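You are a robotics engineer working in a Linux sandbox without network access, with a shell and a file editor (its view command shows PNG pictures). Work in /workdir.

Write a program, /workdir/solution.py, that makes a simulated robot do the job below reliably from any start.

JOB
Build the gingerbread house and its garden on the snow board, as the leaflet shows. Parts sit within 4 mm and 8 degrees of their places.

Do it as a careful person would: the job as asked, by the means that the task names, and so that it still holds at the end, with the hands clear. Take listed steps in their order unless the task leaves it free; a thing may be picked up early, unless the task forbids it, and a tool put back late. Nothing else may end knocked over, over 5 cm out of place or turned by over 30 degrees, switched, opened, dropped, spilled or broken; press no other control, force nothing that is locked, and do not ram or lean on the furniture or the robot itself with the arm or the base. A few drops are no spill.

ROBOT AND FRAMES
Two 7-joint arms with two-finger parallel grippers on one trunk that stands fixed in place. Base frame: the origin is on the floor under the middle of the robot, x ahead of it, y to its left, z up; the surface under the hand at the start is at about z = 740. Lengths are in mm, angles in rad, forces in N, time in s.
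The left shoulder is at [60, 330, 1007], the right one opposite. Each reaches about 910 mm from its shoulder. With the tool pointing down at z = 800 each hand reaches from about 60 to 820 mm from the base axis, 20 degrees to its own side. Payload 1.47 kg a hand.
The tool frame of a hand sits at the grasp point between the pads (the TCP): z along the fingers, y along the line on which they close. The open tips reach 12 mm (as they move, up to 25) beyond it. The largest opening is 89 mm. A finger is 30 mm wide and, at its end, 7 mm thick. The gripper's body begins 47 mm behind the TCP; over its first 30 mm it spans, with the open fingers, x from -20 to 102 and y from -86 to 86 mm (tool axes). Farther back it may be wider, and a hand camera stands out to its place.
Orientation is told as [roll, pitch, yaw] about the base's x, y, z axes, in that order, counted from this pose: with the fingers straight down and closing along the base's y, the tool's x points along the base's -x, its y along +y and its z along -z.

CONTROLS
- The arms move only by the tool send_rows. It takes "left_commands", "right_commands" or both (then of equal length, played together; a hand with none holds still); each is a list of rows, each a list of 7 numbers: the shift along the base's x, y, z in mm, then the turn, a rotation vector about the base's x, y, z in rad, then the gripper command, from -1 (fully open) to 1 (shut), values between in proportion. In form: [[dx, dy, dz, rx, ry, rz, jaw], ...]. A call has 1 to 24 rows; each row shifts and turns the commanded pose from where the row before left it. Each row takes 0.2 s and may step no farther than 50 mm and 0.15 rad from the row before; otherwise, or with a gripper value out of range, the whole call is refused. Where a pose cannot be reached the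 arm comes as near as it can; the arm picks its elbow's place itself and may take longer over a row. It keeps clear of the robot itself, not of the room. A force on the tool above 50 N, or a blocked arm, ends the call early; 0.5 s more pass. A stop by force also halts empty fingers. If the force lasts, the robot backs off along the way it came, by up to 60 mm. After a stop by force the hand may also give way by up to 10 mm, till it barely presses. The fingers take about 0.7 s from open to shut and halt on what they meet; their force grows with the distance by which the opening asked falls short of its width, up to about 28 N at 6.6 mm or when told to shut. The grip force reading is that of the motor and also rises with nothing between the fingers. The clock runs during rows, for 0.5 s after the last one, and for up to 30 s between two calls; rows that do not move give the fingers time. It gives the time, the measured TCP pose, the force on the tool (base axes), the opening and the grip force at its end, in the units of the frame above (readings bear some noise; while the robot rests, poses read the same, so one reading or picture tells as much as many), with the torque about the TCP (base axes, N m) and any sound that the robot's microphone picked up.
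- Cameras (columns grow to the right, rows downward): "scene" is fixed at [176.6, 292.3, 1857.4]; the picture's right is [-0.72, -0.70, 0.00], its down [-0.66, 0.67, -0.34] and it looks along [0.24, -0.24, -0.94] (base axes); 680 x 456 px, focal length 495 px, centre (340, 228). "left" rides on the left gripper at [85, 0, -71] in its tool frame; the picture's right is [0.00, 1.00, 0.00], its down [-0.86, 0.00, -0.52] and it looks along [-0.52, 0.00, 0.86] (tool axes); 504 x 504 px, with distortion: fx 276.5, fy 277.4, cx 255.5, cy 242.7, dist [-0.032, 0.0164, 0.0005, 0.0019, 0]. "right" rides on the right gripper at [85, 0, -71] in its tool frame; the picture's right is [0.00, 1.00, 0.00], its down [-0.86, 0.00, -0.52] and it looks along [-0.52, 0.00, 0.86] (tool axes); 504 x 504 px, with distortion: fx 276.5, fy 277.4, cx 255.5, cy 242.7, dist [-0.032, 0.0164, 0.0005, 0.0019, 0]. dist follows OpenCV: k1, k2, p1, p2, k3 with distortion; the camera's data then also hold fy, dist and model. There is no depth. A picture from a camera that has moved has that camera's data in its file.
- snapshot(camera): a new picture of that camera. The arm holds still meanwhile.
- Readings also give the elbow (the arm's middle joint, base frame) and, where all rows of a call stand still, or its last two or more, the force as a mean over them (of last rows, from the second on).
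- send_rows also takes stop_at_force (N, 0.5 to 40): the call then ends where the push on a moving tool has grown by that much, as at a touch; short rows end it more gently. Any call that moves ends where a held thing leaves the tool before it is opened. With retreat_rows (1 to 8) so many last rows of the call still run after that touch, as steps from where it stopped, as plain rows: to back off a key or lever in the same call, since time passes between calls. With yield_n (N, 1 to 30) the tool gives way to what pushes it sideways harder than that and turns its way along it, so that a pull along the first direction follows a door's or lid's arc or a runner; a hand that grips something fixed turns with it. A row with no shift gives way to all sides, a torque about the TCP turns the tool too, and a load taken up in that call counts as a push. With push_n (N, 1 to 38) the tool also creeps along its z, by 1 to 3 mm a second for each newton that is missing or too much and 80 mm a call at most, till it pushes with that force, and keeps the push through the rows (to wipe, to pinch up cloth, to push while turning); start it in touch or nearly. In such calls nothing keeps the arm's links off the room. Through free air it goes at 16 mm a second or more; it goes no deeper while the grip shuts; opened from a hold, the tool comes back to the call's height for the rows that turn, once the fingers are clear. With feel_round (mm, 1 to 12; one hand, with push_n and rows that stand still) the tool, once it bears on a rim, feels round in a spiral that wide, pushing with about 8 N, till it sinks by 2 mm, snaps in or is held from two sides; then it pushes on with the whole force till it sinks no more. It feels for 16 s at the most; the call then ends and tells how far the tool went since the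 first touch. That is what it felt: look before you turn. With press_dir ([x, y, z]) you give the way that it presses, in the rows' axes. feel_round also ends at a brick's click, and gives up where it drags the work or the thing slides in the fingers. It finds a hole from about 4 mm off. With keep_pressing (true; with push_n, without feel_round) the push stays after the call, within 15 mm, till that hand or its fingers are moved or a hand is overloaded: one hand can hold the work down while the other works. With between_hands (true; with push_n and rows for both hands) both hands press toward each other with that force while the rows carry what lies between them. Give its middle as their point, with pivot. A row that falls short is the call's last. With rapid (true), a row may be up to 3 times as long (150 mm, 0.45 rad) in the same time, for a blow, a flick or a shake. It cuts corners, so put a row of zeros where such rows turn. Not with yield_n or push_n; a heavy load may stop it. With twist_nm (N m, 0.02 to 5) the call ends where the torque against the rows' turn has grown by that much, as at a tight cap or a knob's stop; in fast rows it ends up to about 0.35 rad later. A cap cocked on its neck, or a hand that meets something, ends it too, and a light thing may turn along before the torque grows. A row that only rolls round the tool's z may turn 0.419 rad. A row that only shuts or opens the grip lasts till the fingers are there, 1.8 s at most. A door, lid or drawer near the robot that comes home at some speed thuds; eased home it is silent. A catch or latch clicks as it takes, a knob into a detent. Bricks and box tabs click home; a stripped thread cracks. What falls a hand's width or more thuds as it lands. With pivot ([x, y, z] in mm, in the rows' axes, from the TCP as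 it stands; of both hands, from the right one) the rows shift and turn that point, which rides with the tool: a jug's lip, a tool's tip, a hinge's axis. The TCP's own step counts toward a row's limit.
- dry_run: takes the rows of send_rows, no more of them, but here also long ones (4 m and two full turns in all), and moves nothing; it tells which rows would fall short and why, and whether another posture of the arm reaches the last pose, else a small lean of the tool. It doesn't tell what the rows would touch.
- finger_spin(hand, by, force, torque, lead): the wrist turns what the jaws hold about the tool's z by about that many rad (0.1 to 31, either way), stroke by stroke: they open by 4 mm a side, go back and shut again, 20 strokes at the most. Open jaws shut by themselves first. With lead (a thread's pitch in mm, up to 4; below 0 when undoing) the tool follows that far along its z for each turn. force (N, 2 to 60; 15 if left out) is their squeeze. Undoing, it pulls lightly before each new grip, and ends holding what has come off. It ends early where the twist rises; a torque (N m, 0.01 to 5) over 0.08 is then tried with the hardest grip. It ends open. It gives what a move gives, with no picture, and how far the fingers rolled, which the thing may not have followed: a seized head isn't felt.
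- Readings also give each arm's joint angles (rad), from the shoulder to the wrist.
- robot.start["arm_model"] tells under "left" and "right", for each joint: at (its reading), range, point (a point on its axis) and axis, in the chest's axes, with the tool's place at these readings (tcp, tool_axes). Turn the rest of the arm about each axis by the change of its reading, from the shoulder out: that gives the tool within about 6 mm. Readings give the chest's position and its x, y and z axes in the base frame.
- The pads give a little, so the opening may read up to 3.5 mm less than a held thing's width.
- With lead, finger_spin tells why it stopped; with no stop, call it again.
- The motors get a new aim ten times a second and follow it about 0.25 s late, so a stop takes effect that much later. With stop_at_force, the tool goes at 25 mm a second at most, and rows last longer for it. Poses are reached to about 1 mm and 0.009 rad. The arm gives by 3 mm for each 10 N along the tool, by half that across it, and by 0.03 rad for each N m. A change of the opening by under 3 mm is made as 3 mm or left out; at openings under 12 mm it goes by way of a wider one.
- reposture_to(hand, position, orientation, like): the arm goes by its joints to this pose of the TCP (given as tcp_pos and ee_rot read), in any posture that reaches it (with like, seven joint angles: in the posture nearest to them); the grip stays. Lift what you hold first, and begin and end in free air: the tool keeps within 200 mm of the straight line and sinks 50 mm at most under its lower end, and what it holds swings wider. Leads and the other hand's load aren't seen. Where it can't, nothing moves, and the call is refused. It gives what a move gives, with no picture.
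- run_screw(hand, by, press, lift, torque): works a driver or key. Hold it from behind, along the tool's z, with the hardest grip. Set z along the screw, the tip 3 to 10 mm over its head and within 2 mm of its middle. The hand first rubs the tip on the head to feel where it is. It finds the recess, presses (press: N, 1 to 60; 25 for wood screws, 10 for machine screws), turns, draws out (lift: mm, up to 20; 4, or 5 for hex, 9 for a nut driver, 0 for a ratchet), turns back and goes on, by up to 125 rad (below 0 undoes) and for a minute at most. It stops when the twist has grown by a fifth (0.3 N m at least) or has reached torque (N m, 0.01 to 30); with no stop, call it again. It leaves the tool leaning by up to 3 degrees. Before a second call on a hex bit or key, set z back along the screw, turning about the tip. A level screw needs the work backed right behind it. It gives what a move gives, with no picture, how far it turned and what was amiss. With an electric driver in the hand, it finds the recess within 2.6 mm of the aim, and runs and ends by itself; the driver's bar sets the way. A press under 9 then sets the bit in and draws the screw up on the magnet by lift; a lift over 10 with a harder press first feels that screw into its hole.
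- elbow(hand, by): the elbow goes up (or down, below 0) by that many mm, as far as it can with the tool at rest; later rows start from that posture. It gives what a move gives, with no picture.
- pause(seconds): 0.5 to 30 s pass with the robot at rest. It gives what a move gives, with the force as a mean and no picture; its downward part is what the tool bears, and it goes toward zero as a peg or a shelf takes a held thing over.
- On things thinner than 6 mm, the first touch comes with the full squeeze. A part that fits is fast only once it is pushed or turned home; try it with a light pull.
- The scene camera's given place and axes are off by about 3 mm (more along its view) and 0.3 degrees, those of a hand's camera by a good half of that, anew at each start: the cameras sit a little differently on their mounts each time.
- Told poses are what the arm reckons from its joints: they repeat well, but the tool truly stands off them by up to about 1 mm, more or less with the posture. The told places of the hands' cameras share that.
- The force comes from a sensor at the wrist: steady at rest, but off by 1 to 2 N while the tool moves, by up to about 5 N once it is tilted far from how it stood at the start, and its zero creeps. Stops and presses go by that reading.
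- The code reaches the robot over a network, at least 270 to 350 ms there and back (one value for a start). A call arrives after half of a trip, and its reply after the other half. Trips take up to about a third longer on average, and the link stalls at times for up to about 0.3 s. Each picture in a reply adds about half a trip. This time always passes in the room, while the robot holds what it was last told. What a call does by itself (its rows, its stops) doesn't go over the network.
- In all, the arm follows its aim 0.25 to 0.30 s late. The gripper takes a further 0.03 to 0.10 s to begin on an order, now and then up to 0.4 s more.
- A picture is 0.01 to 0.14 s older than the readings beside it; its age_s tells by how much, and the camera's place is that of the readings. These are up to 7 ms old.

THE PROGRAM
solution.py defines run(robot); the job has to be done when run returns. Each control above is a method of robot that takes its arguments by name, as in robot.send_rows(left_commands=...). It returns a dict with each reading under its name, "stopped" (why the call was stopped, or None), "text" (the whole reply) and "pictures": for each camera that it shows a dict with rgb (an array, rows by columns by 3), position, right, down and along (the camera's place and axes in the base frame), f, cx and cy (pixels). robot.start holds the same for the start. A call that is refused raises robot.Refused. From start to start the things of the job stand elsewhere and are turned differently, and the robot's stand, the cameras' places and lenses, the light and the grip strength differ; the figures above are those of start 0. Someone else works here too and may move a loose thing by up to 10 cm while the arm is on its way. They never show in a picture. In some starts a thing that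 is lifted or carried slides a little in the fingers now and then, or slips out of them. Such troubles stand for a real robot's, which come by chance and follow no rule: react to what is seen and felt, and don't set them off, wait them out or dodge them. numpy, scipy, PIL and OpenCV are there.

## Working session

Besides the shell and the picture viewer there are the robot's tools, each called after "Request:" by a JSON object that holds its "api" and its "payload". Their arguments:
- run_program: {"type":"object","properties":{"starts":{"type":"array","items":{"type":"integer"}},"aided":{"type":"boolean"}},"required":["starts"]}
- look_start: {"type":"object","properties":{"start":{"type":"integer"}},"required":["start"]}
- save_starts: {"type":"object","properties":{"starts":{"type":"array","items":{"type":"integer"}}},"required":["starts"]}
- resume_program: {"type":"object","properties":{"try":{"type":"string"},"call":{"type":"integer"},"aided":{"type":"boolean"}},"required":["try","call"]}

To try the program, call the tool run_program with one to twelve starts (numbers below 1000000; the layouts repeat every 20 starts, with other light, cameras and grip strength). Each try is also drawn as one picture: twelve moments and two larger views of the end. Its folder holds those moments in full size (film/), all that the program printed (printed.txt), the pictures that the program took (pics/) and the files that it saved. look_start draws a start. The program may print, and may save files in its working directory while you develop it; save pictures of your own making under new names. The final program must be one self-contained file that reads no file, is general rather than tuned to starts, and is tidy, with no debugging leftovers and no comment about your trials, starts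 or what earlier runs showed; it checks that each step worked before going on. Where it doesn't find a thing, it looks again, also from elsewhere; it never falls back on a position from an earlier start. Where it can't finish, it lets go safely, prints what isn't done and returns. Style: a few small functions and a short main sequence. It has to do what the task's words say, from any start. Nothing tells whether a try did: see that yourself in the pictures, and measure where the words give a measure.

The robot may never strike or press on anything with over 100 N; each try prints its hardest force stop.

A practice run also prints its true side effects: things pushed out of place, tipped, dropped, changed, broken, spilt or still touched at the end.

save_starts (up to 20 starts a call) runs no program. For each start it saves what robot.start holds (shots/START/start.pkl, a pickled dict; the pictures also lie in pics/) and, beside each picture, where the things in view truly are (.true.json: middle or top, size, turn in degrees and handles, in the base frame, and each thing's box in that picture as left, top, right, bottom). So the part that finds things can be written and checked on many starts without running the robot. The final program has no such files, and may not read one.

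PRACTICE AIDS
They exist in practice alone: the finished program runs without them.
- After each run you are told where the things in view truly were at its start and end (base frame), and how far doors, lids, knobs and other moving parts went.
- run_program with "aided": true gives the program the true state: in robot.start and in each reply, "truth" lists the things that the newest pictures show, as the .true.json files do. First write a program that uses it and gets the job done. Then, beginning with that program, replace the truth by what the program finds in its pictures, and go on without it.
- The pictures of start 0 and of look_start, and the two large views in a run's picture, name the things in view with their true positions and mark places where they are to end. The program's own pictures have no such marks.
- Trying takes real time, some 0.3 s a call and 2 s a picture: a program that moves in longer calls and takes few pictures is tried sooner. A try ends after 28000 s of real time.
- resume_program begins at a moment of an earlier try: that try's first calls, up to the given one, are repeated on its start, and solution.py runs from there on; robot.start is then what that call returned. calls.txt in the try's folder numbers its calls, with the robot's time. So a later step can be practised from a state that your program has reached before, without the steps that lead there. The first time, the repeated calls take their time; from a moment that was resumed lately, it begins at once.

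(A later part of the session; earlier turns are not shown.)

```bash
cd /workdir && ls && wc -l src/*.py && cat src/a_geometry.py src/b_vision.py
```

```text
base.py
cm.py
dev.py
ed.py
ev.py
geo.py
kin.py
known.json
lg.sh
m1.py
m2.py
m3.py
m4.py
make.py
mv.py
old
pics
runs
rv.py
sheet.py
shots
sm.sh
solution.py
src
st.py
st2.py
st3.py
st4.py
st5.py
st6.py
start0
survey.py
t1.py
t10.py
t11.py
t12.py
t13.py
t14.py
t15.py
t16.py
t17.py
t18.py
t19.py
t2.py
t20.py
t21.py
t22.py
t23.py
t24.py
t25.py
t3.py
t4.py
t5.py
t6.py
t7.py
t8.py
t9.py
tmp
  182 src/a_geometry.py
  280 src/b_vision.py
  177 src/c_arm.py
  205 src/d_things.py
  528 src/e_job.py
   83 src/f_dev.py
 1455 total
"""Builds the gingerbread house and its garden on the snow board, in the leaflet's order.

Poses are 4x4 matrices in the base frame (mm).  Every thing has a small solid model.  It is
first found by its colours and then measured by fitting its outline to a hand camera's picture.
"""
from contextlib import suppress

import cv2
import numpy as np
from scipy.spatial.transform import Rotation

# ---------------------------------------------------------------- poses

inv = np.linalg.inv
DOWN = np.diag([-1.0, 1.0, -1.0, 1.0])


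def at(x=0.0, y=0.0, z=0.0, roll=0.0, pitch=0.0, yaw=0.0):
    """A pose from a place and three angles in degrees."""
    pose = np.eye(4)
    pose[:3, :3] = Rotation.from_euler("xyz", [roll, pitch, yaw], degrees=True).as_matrix()
    pose[:3, 3] = x, y, z
    return pose


def place_of(pose):
    return np.r_[pose[:3, 3], Rotation.from_matrix(pose[:3, :3]).as_euler("xyz", degrees=True)]


def from_vector(v):
    """A pose from a shift and a rotation vector."""
    pose = np.eye(4)
    pose[:3, :3], pose[:3, 3] = cv2.Rodrigues(np.array(v[3:], float))[0], v[:3]
    return pose


def between(a, b):
    """The shift and the rotation vector, in base axes, that lead from pose a to pose b."""
    turn = Rotation.from_matrix(b[:3, :3] @ a[:3, :3].T).as_rotvec()
    return np.r_[b[:3, 3] - a[:3, 3], turn]


def apart(a, b):
    """How far two poses differ, in mm and in degrees."""
    v = between(a, b)
    return np.linalg.norm(v[:3]), np.degrees(np.linalg.norm(v[3:]))


def carry(pose, points):
    return np.asarray(points, float) @ pose[:3, :3].T + pose[:3, 3]


def lifted(pose, height):
    return at(z=height) @ pose


def withdrawn(tool, distance):
    """A hand drawn back as steeply as it can without a finger meeting what lies between them."""
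    way = np.array([0, 0, 1]) - tool[2, 1] * tool[:3, 1]
    return at(*distance * way / np.linalg.norm(way)) @ tool


def heading(pose):
    return np.degrees(np.arctan2(pose[1, 0], pose[0, 0]))


def level(pose, z):
    """The same place and heading, standing upright at height z."""
    return at(*pose[:2, 3], z, yaw=heading(pose))


# ---------------------------------------------------------------- solid models

class Solid:
    """A union of prisms of one colour: its faces, points along its edges and points all over it."""

    def __init__(self, colour, *prisms, spacing=2.0):
        self.colour, self.faces, edges = colour, [], []
        for rings, low, high, frame in prisms:
            caps = [[carry(frame, np.c_[r, np.full(len(r), h)]) for r in rings] for h in (low, high)]
            self.faces += caps if high > low else caps[:1]
            for a, b in zip(*caps):
                a2, b2 = np.roll(a, -1, 0), np.roll(b, -1, 0)
                edges += zip(a, a2)
                if high > low:
                    edges += [*zip(b, b2), *zip(a, b)]
                    self.faces += [[np.array(quad)] for quad in zip(a, a2, b2, b)]
        points, tangents = [], []
        for a, b in edges:
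            length = np.linalg.norm(b - a)
            count = max(1, int(length / spacing))
            points += [a + (b - a) * (i + 0.5) / count for i in range(count)]
            tangents += [(b - a) / length] * count
        self.points, self.tangents = np.array(points), np.array(tangents)
        self.middle = (self.points.min(0) + self.points.max(0)) / 2
        shrink = np.random.default_rng(0).uniform(0, 0.9, (len(points), 1)) ** 0.3
        self.inside = self.middle + (self.points - self.middle) * shrink


def rectangle(width, depth, x=0.0, y=0.0):
    return np.array([[-1, -1], [1, -1], [1, 1], [-1, 1]]) * [width / 2, depth / 2] + [x, y]


def circle(radius, x=0.0, y=0.0, sides=16):
    angles = np.arange(sides) * 2 * np.pi / sides
    return np.c_[np.cos(angles), np.sin(angles)] * radius + [x, y]


def slab(rings, low, high, frame=at()):
    return rings, low, high, frame


def box(x0, y0, z0, x1, y1, z1):
    return slab([rectangle(x1 - x0, y1 - y0, (x0 + x1) / 2, (y0 + y1) / 2)], z0, z1)


def plate(colour, half):
    """A standing biscuit from the right half of its outline: x along it, y through it, z up."""
    half = np.array(half, float)
    other = half[::-1][half[::-1, 0] > 0] * [-1, 1]
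    return Solid(colour, slab([np.r_[half, other]], -3, 3, at(roll=90)))


def ball(colour, radius=11.0):
    heights = np.sin(np.radians(np.arange(7.5, 90, 15))) * radius
    return Solid(colour, *(slab([circle(np.sqrt(radius ** 2 - h ** 2))], -h, h) for h in heights), spacing=4)


TABLE_Z, BOARD_Z, RACK_Z = 740.0, 760.0, 758.0

GABLE = plate("ginger", [(58, 0), (60, 2), (60, 74.5), (49.3, 85), (47, 82), (47, 41), (39, 41), (39, 82),
                         (36.5, 85), (36.5, 98), (31, 103.5), (35, 109), (35.5, 115), (30, 120.5),
                         (25, 120), (19.5, 115), (0, 134.5)])
WALL = plate("ginger", [(38.7, 0), (41.2, 2.5), (41.2, 30), (48.8, 30), (48.8, 2.5), (51.3, 0), (62, 0), (62, 60)])
DOOR = plate("chocolate", [(14, 0), (16, 2), (16, 44), (14.8, 50.1), (11.3, 55.3), (6.1, 58.8), (0, 60)])
LOWER_TREE = plate("green", [(21.8, 0), (21.8, 13), (28.8, 13), (18, 32), (22.5, 32), (12, 55), (6.3, 55),
                             (3.8, 52.5), (3.8, 33.5)])
UPPER_TREE = plate("green", [(3.8, 21), (3.8, 3), (6.3, 0), (28.8, 0), (18.5, 19), (22.5, 19), (12.5, 39.5),
                             (15.5, 39.5), (0, 68)])
FENCE = plate("wood", [(30, 0), (32, 2), (32, 36), (24, 44), (16, 36), (8, 44), (0, 36)])
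ROOF = Solid("ginger", slab([rectangle(140, 100), *(rectangle(11, 17.5, x, 13.5) for x in (-45, 45))], 0, 6))
KNOB = Solid("pink", slab([circle(9, 0, 4.5)], 6, 22))
CANE = Solid("striped", slab([circle(6)], -65, 65, at(pitch=90)))
STICK = Solid("white", slab([circle(2.5)], -43, -12), slab([circle(1.7)], -44, -43))
HOLE = Solid("black", slab([circle(3.3)], 0, 0))
CUTS = [circle(3.3, -27, -80, 8), circle(3.3, 27, -80, 8),
        *(rectangle(length, 7.6, x, y) for length, x, y in [(121.2, 0, -22), (121.2, 0, 68), (33.2, 0, -35), (45.2, -113, -22),
                                                            (45.2, 113, -22), (65.2, -85, -82), (65.2, 85, -82)])]
OPENINGS = Solid("black", slab(CUTS, 0, 0))
BOARD = Solid("snow", slab([rectangle(296, 200, 0, -2), *CUTS], 0, 0))
BOARD_SIDES = Solid("not gold", box(-148, -102, -12.5, 148, 98, 0))
GARDEN_RACK = Solid("wood", box(-100, -80, -18, 100, 80, 0), spacing=4)
WALL_RACK = Solid("baked", box(-75, -76, -18, 75, 76, 0), spacing=4)
LEAFLET = Solid("white", slab([rectangle(420, 297, 0, 148.5)], 0, 0, at(roll=62)), spacing=4)
DRAWINGS = carry(at(roll=62), [(x + dx, y + dy, 0) for x, y in [(-145, 45), (-20, 55), (126, 55), (-145, 135), (-45, 135),
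                                                                (55, 135), (155, 135), (53, 228), (160, 228)]
                               for dx, dy in circle(12, sides=6)])
PAD = np.array([(15.7, -22), (15.7, 11), (14.4, 12.3), (-14.4, 12.3), (-15.7, 11), (-15.7, -22)])
OPEN_PADS = Solid("black", *(slab([PAD], y, y + 6.8, at(roll=90)) for y in (-52, 45.2)), spacing=1)


def fingertip(width):
    """How far the fingers reach beyond the tool point at this opening."""
    return np.sqrt(55 ** 2 - (width / 2 - 8.9) ** 2) - 29.7


def hand_boxes(width):
    """The hand in tool axes as boxes (low corner, high corner): pads, links, body, camera and wrist."""
    y, z = width / 2, fingertip(width)
    finger = np.array([(-15.7, y, z - 35, 15.7, y + 7, z), (-9, y, z - 45, 9, y + 12.5, z - 7),
                       (-15, y, -50, 15, y + 22, z - 40), (-13, y, -75, 13, y + 49, z - 60)])
    mirrored = finger[:, [0, 4, 2, 3, 1, 5]] * [1, -1, 1, 1, -1, 1]
    body = [(-24, -50, -60, 24, 50, -46), (-37, -50, -150, 37, 50, -58), (-60, -20, -115, -37, 20, -80),
            (72, -24, -97, 110, 24, -62), (-55, -55, -300, 55, 55, -150)]
    return np.array([row for pair in zip(finger, mirrored) for row in pair] + body)


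CORNERS = [(x, y, z) for x in (0, 3) for y in (1, 4) for z in (2, 5)]


def hand_solid(width, first=0):
    return Solid("black", *(box(*corners) for corners in hand_boxes(width)[first:-2]), spacing=500)

# ---------------------------------------------------------------- pictures

HUES = {"blue": (-0.14, 0.09), "neutral": (0.02, -0.01), "ginger": (0.44, -0.42), "wood": (0.19, -0.44),
        "green": (-0.45, -0.65), "red": (0.87, -0.09), "yellow": (0.07, -0.88), "pink": (0.28, 0.07)}


def ramp(value, low, high):
    return np.clip((value - low) / (high - low), 0, 1)


def colour_maps(rgb):
    """For each material, how much each pixel looks like it (0 to 1)."""
    smooth = cv2.GaussianBlur(rgb, (0, 0), 0.7) + 6
    red, blue = (np.log(smooth[..., i] / smooth[..., 1]) for i in (0, 2))
    gaps = np.array([np.hypot(red - r, blue - b) for r, b in HUES.values()])
    odds = np.exp((gaps.min(0) - gaps) / 0.035)
    value, pale = smooth.max(2), smooth.min(2)
    maps = dict(zip(HUES, odds / odds.sum(0) * ramp(value, 25, 45)))
    maps["white"] = maps["neutral"] * ramp(value, 85, 125)
    maps["black"] = ramp(value, 85, 50) * ramp(np.abs(red - blue), 0.35, 0.2)
    maps["snow"] = maps["white"] * ramp(pale / cv2.dilate(pale, np.ones((11, 11))), 0.65, 0.87)
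    maps["not gold"] = 1 - maps["yellow"]
    maps["striped"] = maps["white"] + maps["red"] + maps["pink"]
    maps["chocolate"] = ramp(red, 0.12, 0.22) * ramp(value, 135, 105) * ramp(red + blue, -0.2, -0.08)
    maps["baked"] = maps["ginger"] + maps["wood"]
    maps["rosy"] = maps["red"] + maps["pink"]
    maps["printed"] = maps["baked"] + maps["rosy"]
    return {name: m.astype(np.float32) for name, m in maps.items()}


def sample(image, uv):
    """The image's values at pixel places; 0 outside of it."""
    flat = np.asarray(uv, np.float32).reshape(len(uv), -1, 2)
    values = cv2.remap(image, flat[..., 0], flat[..., 1], cv2.INTER_LINEAR)
    return values.reshape(np.shape(uv)[:-1] + image.shape[2:])


def before_lens(ring, near=10):
    """The part of a polygon, in camera axes, that lies in front of the camera."""
    ahead = ring[:, 2] > near
    if ahead.all():
        return ring
    steps = np.roll(ring, -1, 0) - ring
    cuts = ring + steps * (near - ring[:, 2:]) / (steps[:, 2:] + 1e-9)
    return np.stack([ring, cuts], 1)[np.c_[ahead, ahead != np.roll(ahead, -1)]]


class View:
    """A picture without distortion, with its camera's pose and its colour maps."""

    def __init__(self, picture, gains, pose):
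        f, self.pose = picture["f"], pose
        self.lens = np.array([[f, 0, picture["cx"]], [0, picture.get("fy", f), picture["cy"]], [0, 0, 1]])
        rgb = (picture["rgb"] * gains).astype(np.float32)
        grid = cv2.initUndistortRectifyMap(self.lens, np.array(picture.get("dist", [0.0] * 5), float), None,
                                           self.lens, rgb.shape[1::-1], cv2.CV_32FC1)
        self.rgb = cv2.remap(rgb, *grid, cv2.INTER_CUBIC, borderMode=cv2.BORDER_REPLICATE).clip(0, 255)
        self.maps = colour_maps(self.rgb)

    def project(self, points):
        seen = carry(inv(self.pose), points) @ self.lens.T
        return seen[..., :2] / np.maximum(seen[..., 2:], 1.0)

    def cover(self, bodies, scale=1):
        """A mask of the pixels that the (solid, pose) pairs fill."""
        mask = np.zeros(np.array(self.rgb.shape[:2]) * scale, np.uint8)
        for solid, pose in bodies:
            to_camera = inv(self.pose) @ pose
            for face in solid.faces:
                rings = [before_lens(carry(to_camera, ring)) @ self.lens.T for ring in face]
                corners = [((r[:, :2] / r[:, 2:] + 0.5) * scale - 0.5) * 16 for r in rings if len(r)]
                if corners:
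                    cv2.fillPoly(mask, [c.round().astype(np.int32) for c in corners], 1, shift=4)
        return mask.astype(np.float32)

    def hidden_by(self, bodies):
        return cv2.dilate(self.cover(bodies), np.ones((7, 7)))


def outline(view, solid, pose, hidden, floor=0.0):
    """A view, a solid's colour, its edge points on the visible outline, and their outward normals in the picture."""
    points = carry(pose, solid.points)
    uv = view.project(points)
    along = view.project(points + 0.5 * solid.tangents @ pose[:3, :3].T) - uv
    length = np.linalg.norm(along, axis=1, keepdims=True) + 1e-9
    normals = along[:, ::-1] * [1, -1] / length
    filled = view.cover([(solid, pose)], 3)
    inward = np.subtract(*(sample(filled, (uv + s * normals) * 3 + 1) for s in (-0.9, 0.9)))
    keep = (uv > 8).all(1) & (uv < np.array(view.rgb.shape[1::-1]) - 9).all(1) & (points[:, 2] > floor)
    keep &= (np.abs(inward) > 0.8) & (length[:, 0] > 0.05) & (sample(hidden, uv) == 0)
    return view, solid.colour, points[keep], (normals * np.sign(inward)[:, None])[keep]


def edge_offsets(view, colour, uv, normals, reach):
    """How far along each normal the colour ends, and whether it clearly does.  Close by, any edge will do."""
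    steps = np.arange(-reach - 3, reach + 3.1, 0.5)
    line = uv[:, None] + normals[:, None] * steps[:, None]
    kernel = np.array([[1, 1, 1, 1, 1, 0, 0, 0, -1, -1, -1, -1, -1]], np.float32) / 5
    drop = cv2.filter2D(sample(view.maps[colour], line), -1, kernel)[:, 6:-6]
    if reach <= 3:
        change = cv2.filter2D(np.log(sample(view.rgb, line) + 8), -1, kernel)[:, 6:-6]
        drop = np.maximum(drop, 0.8 * np.tanh(2.5 * np.linalg.norm(change, axis=2)))
    best = np.argmax(drop - 0.25 * np.abs(steps[6:-6]) / max(reach, 6), axis=1)
    offsets, span = steps[6:-6][best], np.arange(-2.5, 2.6, 0.5)
    clear = drop[np.arange(len(uv)), best] > 0.4
    for _ in range(2):
        rgb = sample(view.rgb, uv[:, None] + normals[:, None] * (offsets[:, None] + span)[..., None])
        contrast = rgb[:, 0] - rgb[:, -1]
        share = ((rgb - rgb[:, -1:]) * contrast[:, None]).sum(2) / ((contrast ** 2).sum(1)[:, None] + 1)
        offsets = offsets + np.clip((share[:, 1:-1].sum(1) + 0.5) * 0.5 - 2.5, -1, 1)
    return offsets, clear & (np.linalg.norm(contrast, axis=1) > 10)


def fit(outlines, frame, slack, reach=10, squash=0.0):
    """The rigid motion that brings outlines onto their pictures' edges, and the share of them that it confirms.

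    slack holds how far they may be off along (mm) and about (degrees) the axes of frame,
    and squash by what part they may have given along its y.
    """
    outlines = [o for o in outlines if len(o[2])]
    slack = np.r_[slack[:3], np.radians(slack[3:]), squash, 0.3] + 1e-9
    state = np.zeros(8)  # the shift, the turn, the squash, and how much blur widens the outline

    def pixels(view, points, state):
        return view.project(carry(frame @ from_vector(state[:6]) @ np.diag([1, 1 + state[6], 1, 1]) @ inv(frame), points))

    for span in (reach, reach, max(3, reach // 2), 3, 2):
        rows, offsets = [np.zeros((0, 8))], [[]]
        for view, colour, points, normals in outlines:
            uv = pixels(view, points, state)
            found, clear = edge_offsets(view, colour, uv, normals, span)
            slopes = [((pixels(view, points, state + d) - uv) * normals).sum(1) / 1e-4 for d in np.eye(7, 8) * 1e-4]
            rows.append(np.c_[np.transpose(slopes), np.ones(len(uv))][clear])
            offsets.append(found[clear] - state[7])
        rows, offsets, step = np.vstack(rows) * slack, np.concatenate(offsets), np.zeros(8)
        for width in np.geomspace(span, max(0.35, span / 8), 8):
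            weights = 0.15 / width ** 2 / (1 + ((offsets - rows @ step) / width) ** 2) ** 2
            step = np.linalg.solve(rows.T * weights @ rows + np.eye(8), rows.T * weights @ offsets - state / slack)
        state += step * slack
    fit.state, fit.total, fit.outlines = state, sum(len(o[2]) for o in outlines), [(c, pixels(v, p, state), n) for v, c, p, n in outlines]  # DEV
    confirmed = (np.abs(offsets - rows @ step) < 1).sum()
    return frame @ from_vector(state[:6]) @ inv(frame), confirmed / max(sum(len(o[2]) for o in outlines), 30)


def foot_shift(view, solid, pose, foot, shifts, hidden):
    """Which of the shifts puts a solid's lowest edges where the snow begins, and how clearly they show there.

    A white stick is told from the snow by its shade, a plate from its own shadow by its colour.
    """
    top, channels = (1, [-2, 0, 2.5]) if solid.colour not in ("white", "black") else (15, [0, 0, 1])
    *_, points, normals = outline(view, solid, pose, view.hidden_by([view.hand]))
    heights = carry(inv(foot), points)[:, 2:]
    points, normals, heights = (values[heights[:, 0] < top] for values in (points, normals, heights))
    sides = (np.abs(normals[:, 0]) > 0.8) & (top > 1)
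    if sides.all():
        return np.zeros(3), 0.0
    uv = view.project(points + shifts[:, None] * (1 - heights / 44))
    light = np.log(cv2.GaussianBlur(view.rgb, (0, 0), 0.6) + 8) @ np.float32(channels)
    rise = np.tanh(2 * (sample(light, uv + 1.2 * normals) - sample(light, uv - 1.2 * normals))) * (1 - sample(hidden, uv))
    clarity = rise[:, ~sides].mean(1).clip(0) * (np.abs(rise[:, sides]).sum(1) + 0.01) / (sides.sum() + 0.01)
    spread = (shifts ** 2).sum(1)
    index = np.argmax(clarity / (1 + spread / spread.max()))
    foot_shift.uv = uv[index]  # DEV
    return shifts[index], np.sqrt(clarity[index])


def white_balance(rgb):
    """The gains that make the palest pixels grey."""
    pale = rgb.min(2)
    white = rgb[pale >= np.percentile(pale, 92)].mean(0)
    return white.mean() / white


def told_pose(picture):
    axes = np.array([picture["right"], picture["down"], picture["along"]]).T
    return from_vector(np.r_[picture["position"], Rotation.from_matrix(axes).as_rotvec()])


def camera_mount(view, tool):
    """The camera's pose in tool axes, from where its picture shows the open pads, and the share of them that shows."""
    hidden = view.hidden_by([(hand_solid(89, first=2), tool)])
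    motion, share = fit([outline(view, OPEN_PADS, tool, hidden)], view.pose, [2, 2, 3, 0, 0, 0.2], reach=14)
    return inv(motion @ tool) @ view.pose, share


def placed(places, points):
    """A thing's points at many places, each given as x, y, z, roll, pitch and yaw."""
    turns = Rotation.from_euler("xyz", places[:, 3:], degrees=True).as_matrix()
    return points @ turns.transpose(0, 2, 1) + places[:, None, :3]


def cells(points):
    """Where points lie on the 2 mm grid of a relief."""
    return (points[..., :2] + [0, 700]) / 2


def relief(things):
    """How high things stand over the table."""
    heights = np.zeros((700, 550), np.float32)
    faces = [carry(t.pose, face[0]) for t in things for s in t.solids for face in s.faces]
    for face in sorted(faces, key=lambda face: face[:, 2].mean()):
        cv2.fillPoly(heights, [cells(face).round().astype(np.int32)], face[:, 2].mean() - TABLE_Z)
    return heights


class Search:
    """Seeks a thing by its colours, among places at which its plan can be.

    marks holds points of the plan by colour, and maps, for each view, where those colours are.
    The plan's origin is at a fixed height, or else the body's points rest on a relief, tilted as sway allows.
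    """

    def __init__(self, views, maps, marks, height, body, relief, sway):
        self.views, self.maps, self.marks, self.random = views, maps, marks, np.random.default_rng(0)
        self.height, self.body, self.relief, self.sway = height, body, relief, np.array(sway)

    def likeness(self, places):
        """How well each view shows the marks at each place."""
        points = {colour: placed(places, marks) for colour, marks in self.marks.items()}
        return np.array([np.prod([sample(maps[c], view.project(p)).mean(1) + 0.02 for c, p in points.items()], 0)
                         for view, maps in zip(self.views, self.maps)]) ** (1 / len(points))

    def lowness(self, places):
        """Lets places down onto the relief; tells how low they have come."""
        if self.sway.any():
            points = placed(places, self.body)
            places[:, 2] += (TABLE_Z + sample(self.relief, cells(points)) - points[..., 2]).max(1)
        return self.height - places[:, 2]

    def pooled(self, places, scores):
        """One score for each place from those of the views, not all of which need show it."""
        shown = np.array([np.abs(view.project(places[:, :3]) - view.lens[:2, 2]).max(1) < 235 for view in self.views])
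        return 0.4 * scores.max(0) + 0.6 * (scores * shown).sum(0) / shown.sum(0).clip(1)

    def merit(self, places):
        return np.exp(self.lowness(places) / 500) * self.pooled(places, self.likeness(places))

    def guesses(self, view, chance, points, count=9000):
        """Places that put one of the points on a pixel of its colour; a third of them stand on edge."""
        rows, columns = np.nonzero(chance >= min(0.5, chance.max()))
        rays = self.random.choice(np.c_[columns, rows, np.ones(len(rows))], count) @ inv(view.lens).T @ view.pose[:3, :3].T
        places, upset = np.zeros((count, 6)), self.random.random((count, 1)) ** 2
        angles = self.random.uniform(-1, 1, (count, 3)) * np.c_[upset * [1, 1], np.ones(count)]
        angles[::3, :2] = np.c_[self.random.choice([-1, 1], count), self.random.uniform(-1.5, 1.5, count).round()][::3]
        places[:, 2], places[:, 3:] = self.height, angles * [*(90 * self.sway), 180]
        points = self.random.choice(points, (count, 1))
        for _ in range(3):
            marks = placed(places, points)[:, 0]
            spots = view.pose[:3, 3] + rays * ((marks[:, 2] - view.pose[2, 3]) / np.minimum(rays[:, 2], -0.01))[:, None]
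            places[:, :2] += (spots - marks)[:, :2]
            self.lowness(places)
        return places

    def climb(self, places, merit, steps, scales=np.geomspace(1, 0.03, 16)):
        """Improves places by ever smaller random steps; gives them with the best first."""
        for scale in scales:
            trials = places[:, None] + self.random.normal(0, scale, (len(places), 10, 6)) * steps * (np.arange(10) > 0)[:, None]
            trials[..., 3:5] = trials[..., 3:5].clip(-90, 90)
            scores = merit(trials.reshape(-1, 6)).reshape(-1, 10)
            places = trials[np.arange(len(places)), scores.argmax(1)]
        return places[np.argsort(-scores.max(1))]

    def run(self, near, radius):
        """A few different likely places within a radius, and how doubtful they are for not having settled."""
        places = [self.guesses(view, maps[colour], points) for view, maps in zip(self.views, self.maps)
                  for colour, points in self.marks.items() if colour != "blue"]
        places = np.vstack([[*near, self.height, 0, 0, 0], *(p[np.hypot(*(p[:, :2] - near).T) < radius][:3000] for p in places)])
        size, likely = np.ptp(self.marks["blue"], axis=0).max() / 7, []
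        steps = [size, size, 0, *(15 * self.sway), 17]
        places = self.climb(places[np.argsort(-self.merit(places))[:300]], self.merit, steps, [1, 0.8, 0.6, 0.5, 0.4])
        places = np.vstack([places[:50], *(places[:10] + [0, 0, 0, 0, 0, yaw] for yaw in (90, 180, 270))])
        for place in self.climb(places, self.merit, steps):
            if len(likely) < 4 and all(max(apart(at(*place), at(*other))) > 25 for other in likely):
                likely.append(place)
        if not self.sway.any():
            return [(place, 1.0) for place in likely]
        settled = self.climb(np.array(likely), self.lowness, [0, 0, 0, *(8 * self.sway), 0])
        return [*((place, 1.0) for place in self.climb(settled, self.merit, [size, size, 0, 0, 0, 10])),
                *((place, 1.25) for place in likely)]
```

```bash
cd /workdir && cat src/c_arm.py src/d_things.py
```

```text
# ---------------------------------------------------------------- the arms

TRAVEL_Z, WRIST = 1040.0, 247.0
JAW_WIDTHS, JAW_COMMANDS = [0, 7.9, 22, 44.8, 66.8, 88.7], [0.975, 0.8, 0.5, 0, -0.5, -1]


class Failure(Exception):
    """A step did not work."""


class Arm:
    """One arm with its hand and camera: what it reads, where it can reach, and its moves."""

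    def __init__(self, robot, side):
        self.robot, self.side, self.sign = robot, side, 1 if side == "left" else -1
        start, model = robot.start, robot.start["arm_model"][side]
        chest, self.tool = at(*start["chest position"]), at(*model["tcp"])
        chest[:3, :3], self.tool[:3, :3] = np.transpose(start["chest axes"]), np.transpose(model["tool_axes"])
        self.tool = chest @ self.tool
        self.points, self.axes = carry(chest, model["point"]), model["axis"] @ chest[:3, :3].T
        self.zero, self.limits = np.array(model["at"]), np.transpose(model["range"])
        self.read(start)
        self.jaw, self.gains, self.trust = -1.0, 1.0, 0.0
        self.mount = inv(self.pose) @ told_pose(start["pictures"][side])

    def read(self, reply):
        self.pose = at(*reply[self.side + "_tcp_pos"], *np.degrees(reply[self.side + "_ee_rot"])) @ DOWN
        self.joints = np.array(reply[self.side + "_joint angles"])
        self.width, self.pinch = reply[self.side + "_gripper_width"], reply[self.side + "_gripper_force"]
        self.reply = reply  # DEV

    @property
    def holds(self):
        return self.pinch > 1.2 and self.width > 3

    def force(self): return np.array(self.reply[self.side + "_contact_force"])  # DEV
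    def calibrate(self, picture):
        self.gains = white_balance(picture["rgb"])
        mount, share = camera_mount(View(picture, self.gains, self.pose @ self.mount), self.pose)
        if share > self.trust:
            self.mount, self.trust = mount, share

    def look(self):
        self.read(self.robot.pause(seconds=0.5))
        picture = self.robot.snapshot(camera=self.side)["pictures"][self.side]
        if self.width > 88:
            self.calibrate(picture)
        view = View(picture, self.gains, self.pose @ self.mount)
        view.hand = hand_solid(self.width), self.pose
        view.pic, view.gains, view.width = STATE["pic"], self.gains, self.width  # DEV
        return view

    def forward(self, joints):
        """The tool's pose at these joint angles, and how it moves with each of them."""
        pose, points, axes = np.eye(4), [], []
        for point, axis, angle in zip(self.points, self.axes, joints - self.zero):
            points.append(carry(pose, point))
            axes.append(pose[:3, :3] @ axis)
            turn = from_vector(np.r_[point, axis * angle])
            turn[:3, 3] -= turn[:3, :3] @ point
            pose = pose @ turn
        pose = pose @ self.tool
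        return pose, np.c_[np.cross(axes, pose[:3, 3] - points), axes].T

    def posture(self, tool):
        """Joint angles that reach a pose with the elbow up, and their strain (infinite out of reach)."""
        x, y = (tool[:3, 3] - self.points[0])[:2]
        joints = np.array([np.arctan2(y, x) * self.axes[0, 2], 0.3, 0, 1.8, 0, 0.9, 0])
        scale, pull = np.array([0.005] * 3 + [1] * 3), np.array([0, 0, 2, 0, 1, 0, 0]) * 1e-3
        joints[6] = between(self.forward(joints)[0], tool)[5] * np.sign(self.forward(joints)[1][5, 6])
        for _ in range(30):
            pose, slopes = self.forward(joints)
            error, slopes = between(pose, tool) * scale, slopes * scale[:, None]
            step = np.linalg.solve(slopes.T @ slopes + np.diag(pull + 2e-3), slopes.T @ error - pull * joints)
            joints += step / max(1, np.abs(step).max() / 0.5)
            if np.abs(step).max() < 0.004:
                break
        joints[6] = (joints[6] + np.pi) % (2 * np.pi) - np.pi
        margins = np.r_[joints - self.limits[0], self.limits[1] - joints, joints[3] - 0.75]
        if np.abs(error).max() > 0.012 or margins.min() < 0:
            return joints, np.inf
        awkward = joints[2] ** 2 + joints[4] ** 2 + joints[0] ** 2 + 5 * np.exp(-abs(joints[5]) / 0.2)
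        across = -self.sign * carry(tool, [0, 0, -WRIST])[1]
        return joints, np.exp(-margins / 0.15).sum() + 0.1 * awkward + np.exp((across - 260) / 30)

    def ceiling(self, pose):
        """How high the tool can go over this place, turned as it is."""
        wrist = carry(pose, [0, 0, -WRIST]) - self.points[0]
        return pose[2, 3] - wrist[2] + np.sqrt(max(0.0, 615 ** 2 - (np.hypot(*wrist[:2]) - 76) ** 2))

    def viewpoint(self, spot, turn):
        """A place and heading from which the camera sees a spot aslant, turned that far from looking outward."""
        shoulder = self.points[0, :2]
        x, y = spot - shoulder
        pose = at(*spot, TRAVEL_Z, yaw=np.degrees(np.arctan2(y, x)) + turn * self.sign) @ at(-110)
        reach = np.hypot(*(pose[:2, 3] - shoulder))
        pose[:2, 3] = shoulder + (pose[:2, 3] - shoulder) * np.clip(reach, 300, 580) / reach
        return pose

    def rows(self, path, step):
        rows = []
        for a, b in zip([self.pose, *path], path):
            change = between(a, b)
            count = int(np.ceil(max(np.linalg.norm(change[:3]) / step, np.linalg.norm(change[3:]) / 0.14, 1)))
            rows += [[*map(float, change / count), self.jaw]] * count
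        return rows

    def send(self, rows, **options):
        """Plays rows; tells why they were stopped, if they were."""
        for first in range(0, len(rows), 24):
            reply = self.robot.send_rows(**{self.side + "_commands": rows[first:first + 24]}, **options)
            self.read(reply)
            if reply["stopped"]:
                return reply["stopped"]

    def move(self, *path, step=45):
        stopped = self.send(self.rows(path, step) + [[0, 0, 0, 0, 0, 0, self.jaw]] * 2)
        gap, angle = apart(self.pose, path[-1])
        if stopped or gap > 5 or angle > 3:
            raise Failure(stopped or f"the {self.side} arm fell short by {gap:.0f} mm and {angle:.0f} degrees")

    def feel(self, goal, step=5, force=2, **options):
        """Moves till the hand touches something; tells whether it did."""
        stopped = self.send(self.rows([goal], step), stop_at_force=force, **options)
        if stopped and "force" not in stopped:
            raise Failure(stopped)
        return bool(stopped)

    def set_width(self, *widths):
        for width in widths:
            self.jaw = float(np.interp(width, JAW_WIDTHS, JAW_COMMANDS))
            self.send([[0, 0, 0, 0, 0, 0, self.jaw]])

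    def grip(self, width, force):
        """Closes on a thing of this width, no further than that force needs; tells whether it holds it."""
        for more in (0.8, 1.5, 2.2):
            self.set_width(width + 4, width - more - force / 4.2)
            log(f"   grip {more} width {self.width} force {self.pinch}")  # DEV
            if self.pinch > 0.7 * force:
                break
        return self.pinch > 0.4 * force and abs(self.width - width) < 2.5

    def route(self, goal, joints):
        """A way up, across and down to a pose, along which the hand turns as the joints allow."""
        path, count = [], int(2 + min(16, np.abs(joints - self.joints).max() / 0.25))
        for s in np.linspace(0, 1, count):
            pose = self.forward(self.joints + s * (joints - self.joints))[0] if 0 < s < 1 else (goal if s else self.pose).copy()
            pose[:3, 3] = self.pose[:3, 3] + s * (goal - self.pose)[:3, 3]
            path.append(lifted(pose, max(0.0, min(TRAVEL_Z, self.ceiling(pose)) - pose[2, 3])))
        return [*path, goal]

    def travel(self, goal):
        if np.hypot(*(goal - self.pose)[:2, 3]) < 30 and apart(self.pose, goal)[1] < 20:
            return self.move(goal)
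        joints, strain = self.posture(goal)
        path = self.route(goal, joints)
        legs = [[*map(float, between(a, b)), self.jaw] for a, b in zip([self.pose, *path], path)]
        verdict = self.robot.dry_run(**{self.side + "_commands": legs})["text"]
        if "fall short" not in verdict:
            return self.move(*path)
        log("   dry run:", verdict, self.joints, joints)  # DEV
        with suppress(Failure):
            self.move(path[0])
        angles = Rotation.from_matrix((goal @ DOWN)[:3, :3]).as_euler("xyz")
        try:
            self.read(self.robot.reposture_to(hand=self.side, position=path[-2][:3, 3].tolist(),
                                              orientation=angles.tolist(), like=joints.tolist()))
        except self.robot.Refused as refusal:
            raise Failure(f"the {self.side} arm finds no way there") from refusal
        self.move(goal)

    def park(self):
        homes = [at(300, 520 * self.sign, 1100, yaw=yaw * self.sign) @ DOWN for yaw in range(70, 370, 30)]
        if apart(self.pose, homes[0])[0] > 20:
            self.travel(min(homes, key=lambda home: abs(self.posture(home)[0][6] - self.joints[6])))


# ---------------------------------------------------------------- the things of the job

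# How far a thing may be from its known pose: mm along and degrees about three axes.
LOOSE, TUMBLED, CLOSE = [8, 8, 0.6, 0.2, 0.2, 5], [5, 5, 3, 4, 4, 5], [1.5, 1.5, 0.6, 0.2, 0.2, 0.6]
IN_SLOT, ON_BOARD, IN_HAND = [1, 0.7, 0.5, 1.5, 0.5, 0.5], [2, 2, 3, 3, 3, 3], [3, 0.1, 3, 1, 6, 2]
ROUGH = [3, 3, 1, 0.5, 0.5, 1]


# Where a plate can be held by its rim: first a span for the pads' corners, then some for their whole width.
SPANS = {GABLE: [(73, at(z=92)), (73, at(z=102))],
         WALL: [(60, at(x, z=30, pitch=90)) for x in (0, 0, -24, 24)],
         DOOR: [(32, at(z=35)), (32, at(z=36)), (32, at(z=20)), (60, at(z=30, pitch=90))],
         LOWER_TREE: [(45, at(z=32)), (45, at(z=36)), (57.6, at(z=16)), (55, at(z=27.5, pitch=90))],
         UPPER_TREE: [(31, at(z=39.5)), (45, at(z=26)), (57.6, at(z=10)), (68, at(z=34, pitch=90))],
         FENCE: [(64, at(z=31)), (64, at(z=20)), (44, at(z=22, pitch=90))]}


class Thing:
    """A thing with its pose relative to its base: the board, a rack, an arm, or None for the table.

    signs holds, by colour, further points of it that help to tell it from other things.
    """

    def __init__(self, name, solids, local, base=None, **signs):
        self.name, self.solids, self.local, self.base, self.signs = name, solids, local, base, signs
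        self.found, self.sway = base is not None, (0, 0)
        self.points = np.vstack([solid.points for solid in solids])

    @property
    def pose(self):
        return self.local if self.base is None else self.base.pose @ self.local

    @property
    def middle(self):
        return carry(self.pose, self.solids[0].middle)

    @property
    def slack(self):
        return LOOSE

    def put(self, pose, base):
        self.base, self.local = base, pose if base is None else inv(base.pose) @ pose


class Part(Thing):
    """A thing to be built in.

    It may stand at any of goals on the board.  Unless that is in a slot or hole of the board, it
    goes in against its own z, by depth, if it is within play.  lying is its pose on the table, and
    freedom tells whether it can come to lie rolled and pitched.  grips can build it in, or at least stand
    it up at one of stands; turning_grips can only put it down anew.
    """

    def __init__(self, name, solids, local, base, goals, lying, grips, turning_grips=(),
                 depth=0, play=(2.5, 2.5), freedom=(1, 1), **signs):
        super().__init__(name, solids, local, base, **signs)
        self.goals, self.lying, self.depth, self.play, self.freedom = goals, lying, depth, play, freedom
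        self.grips, self.turning_grips = grips, list(turning_grips)
        self.home, self.stands, self.grip = (base, local), [], None

    @property
    def slack(self):
        return TUMBLED if self.sway[0] and self.pose[2, :3] @ self.lying[2, :3] < 0.999 else LOOSE

    def lose(self):
        """Forgets all but where it was last."""
        self.put(at(*self.middle[:2]) @ self.lying, None)
        self.found, self.sway = False, self.freedom


class Grip:
    """A way to hold a part: the opening, the force, the fingertips' pose in its frame, and how much less it is liked."""

    def __init__(self, width, force, tips, drawback=0.0):
        self.width, self.force, self.drawback = width, force, drawback
        self.tool = tips @ DOWN @ at(z=-fingertip(width))
        self.opening = max(28, width + 14)


class Seat:
    """A part's goal on a base, and the way into it.  Offsets count from the rim, where the part's tip enters.

    A plate goes into a slot with one corner ahead, a little inside of the slot's end on that side.
    """

    def __init__(self, part, base, goal):
        points = carry(goal, part.points)
        bottom = points[:, 2].min()
        self.base, self.goal, self.in_hole, self.misses = base, goal, base is not None and bottom < -5, []
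        self.depth, self.play, self.side, self.lean = part.depth, part.play, 0, at()
        end = goal if part.depth else level(goal, goal[2, 3])
        self.doubt = 2 + 1.5 * np.array(part.play)
        if self.in_hole:
            foot = points[points[:, 2] < bottom + 3]
            (x, y, _), half = (foot.min(0) + foot.max(0)) / 2, np.ptp(foot[:, 0]) / 2
            self.depth = -bottom
            if half < 5:
                self.play, self.doubt, end = (0.7, 0.7), (3.5, 2.2), level(goal, bottom)
                self.beside = 0, -np.copysign(11, goal[1, 1])
            else:
                self.play, self.doubt, self.beside, self.side = (20, 0.6), (30, 2.8), (0, -8), 1 if x > -1 else -1
                self.lean = at(x=-3.5 * self.side, pitch=self.side * np.degrees(3 / half))
                end = at(x + self.side * half, y, bottom)
        self.tip, self.rim = inv(goal) @ end, end @ at(z=self.depth)

    def next_aim(self):
        """The likeliest offset of the opening, given where it was missed and how surely."""
        spots = np.mgrid[-8:8.1:0.25, -8:8.1:0.25].transpose(1, 2, 0)
        chance = (1 + ((spots / self.doubt) ** 2).sum(2)) ** -3

        def hits(aim):
            return np.exp(-(((spots - aim) / self.play) ** 4).sum(2))

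        for *miss, certainty in self.misses:
            chance *= 1 - certainty * hits(miss)
        return spots.reshape(-1, 2)[cv2.filter2D(chance, -1, hits(0), borderType=cv2.BORDER_CONSTANT).argmax()]

    def world(self, pose):
        return pose if self.base is None else self.base.pose @ pose

    def poses(self):
        """Where the hand needs room for this seat.  On the table the fingertips may arrive before the part."""
        return [self.world(self.goal), self.pose()] if self.base else [lifted(self.goal, 4)]

    def pose(self, x=0.0, y=0.0, z=0.0):
        return self.world(self.rim @ at(x, y, z) @ self.lean @ inv(self.tip))

    def offset(self, pose):
        return (inv(self.world(self.rim)) @ pose @ self.tip)[:3, 3] - self.lean[:3, 3]

    def shifted(self, pose, *shift):
        rim = self.world(self.rim)
        return rim @ at(*shift) @ inv(rim) @ pose


def face_grips(height):
    return [Grip(6, 18, at(z=height, pitch=lean, yaw=yaw), abs(lean) / 100)
            for yaw in (0, 180) for lean in (0, -20, 20, -32, 32, -45, 45, -60, 60)]


def edge_grips(width, force, out, leans):
    return [Grip(width, force, at(0, side * out * np.sign(lean), 17.5 + 15.7 * np.sin(np.radians(abs(lean))),
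                                  pitch=lean, yaw=90 * side), 0.3 * rank)
            for side in (-1, 1) for rank, lean in enumerate(leans)]


def corner_grips(width, force, spot, inset, yaws, leans, drawback=1.5):
    """Grips on a lying part, at a spot of it that lies inset from the pads' lowest corner."""
    return [Grip(width, force, spot @ at(pitch=lean, yaw=yaw) @ at(x=(inset - 15.7) * np.sign(lean), z=-inset),
                 drawback + abs(lean - leans[0]) / 50 + abs(np.sin(np.radians(yaw)))) for yaw in yaws for lean in leans]


def rim_grips(force, spans, yaws, leans):
    """Grips across a plate that does not stand, from either face; a span is a width and the place of its middle."""
    return [grip for width, spot in spans for face in both_ways(at()) for inset in (2.1, 6)
            for grip in corner_grips(width, force, face @ spot @ at(pitch=-90, yaw=-90), inset, yaws, leans, 2.6 - inset / 10)]


def both_ways(pose):
    return [pose, pose @ at(yaw=180)]


def parts_in_order(wall_rack, garden_rack):
    """The parts as the leaflet lists them; the board's x points right and its y to the back."""
    def racked(name, solid, rack, x, y, goal, grips, depth=0):
        force, (narrow, *wide) = min(16, grips[0].force), SPANS[solid]
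        turning = rim_grips(force, [narrow], (0, 180), (35, -35)) + rim_grips(force, wide, (0, 180), [0])
        part = Part(name, [solid], at(x, y, -11), rack, both_ways(goal), at(z=TABLE_Z + 3, roll=90),
                    grips + rim_grips(force, [narrow], [0], (52, 44)), turning + face_grips(28) * (solid is DOOR), depth)
        if solid is WALL:
            part.stands = [at(x, -82, 50, yaw=yaw) @ at(30, pitch=-90) for x in (-85, 85) for yaw in (0, 180)]
        return part

    def roof(side):
        goal = at(0, 23, 122.5, yaw=90 * side) @ at(roll=45) @ at(y=-47.5)
        grips = [Grip(18, 6.5, at(0, 4.5, 8.5, yaw=yaw), yaw % 180 / 60) for yaw in (0, 90, 180, 270)]
        return Part("roof panel", [ROOF, KNOB], at(z=TABLE_Z), None, [goal], at(z=TABLE_Z), grips,
                    depth=12, play=(1.2, 2.5), pink=KNOB.inside)

    def lollipop(colour, x):
        lying, hold = at(z=TABLE_Z + 11, pitch=78), (22, 17, at(pitch=-78), 6.6)
        part = Part(colour + " lollipop", [ball(colour), STICK], lying, None,
                    [at(x, -80, 32, yaw=yaw) for yaw in range(0, 360, 15)], lying, corner_grips(*hold, [0], (52, 43)),
                    corner_grips(*hold, (0, 25, -25, 180, 155, 205), (0, 20, -20)), freedom=(0, 1), white=STICK.inside)
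        part.lose()
        return part

    rolls = [at(roll=roll, yaw=yaw) for roll in (0, 10, -10, 20, -20) for yaw in (0, 180)]
    return [
        *(racked("gable", GABLE, wall_rack, 0, y, at(0, row, -12), face_grips(98)) for y, row in ((57, 68), (19, -22))),
        *(racked("side wall", WALL, wall_rack, 0, y, at(x, 23, 0, yaw=90), face_grips(34), 73)
          for y, x in ((-19, 43), (-57, -43))),
        racked("door", DOOR, garden_rack, -55, -20, at(0, -35, -12), edge_grips(32, 20, 8.5, (-25, -32, 40))),
        roof(-1), roof(1),
        Part("candy stick", [CANE], at(z=758), None, [at(0, 23, 131, yaw=90) @ turn for turn in rolls], at(z=TABLE_Z + 6),
             [Grip(12, 11, turn @ at(z=-3.5), abs(turn[2, 1])) for turn in rolls], freedom=(0, 1), rosy=CANE.inside),
        *(racked("lower tree", LOWER_TREE, garden_rack, 50, y, at(x, -22, -12), face_grips(26))
          for x, y in ((-113, -60), (113, -20))),
        *(racked("upper tree", UPPER_TREE, garden_rack, 50, y, at(x, -22, 1, yaw=90), face_grips(46), 42)
          for x, y in ((-113, 20), (113, 60))),
        *(racked("fence", FENCE, garden_rack, -55, y, at(x, -82, -12), edge_grips(64, 13, 0, (0, -8, -15, 35)))
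          for x, y in ((-85, 20), (85, 60))),
        lollipop("red", -27), lollipop("yellow", 27)]
```

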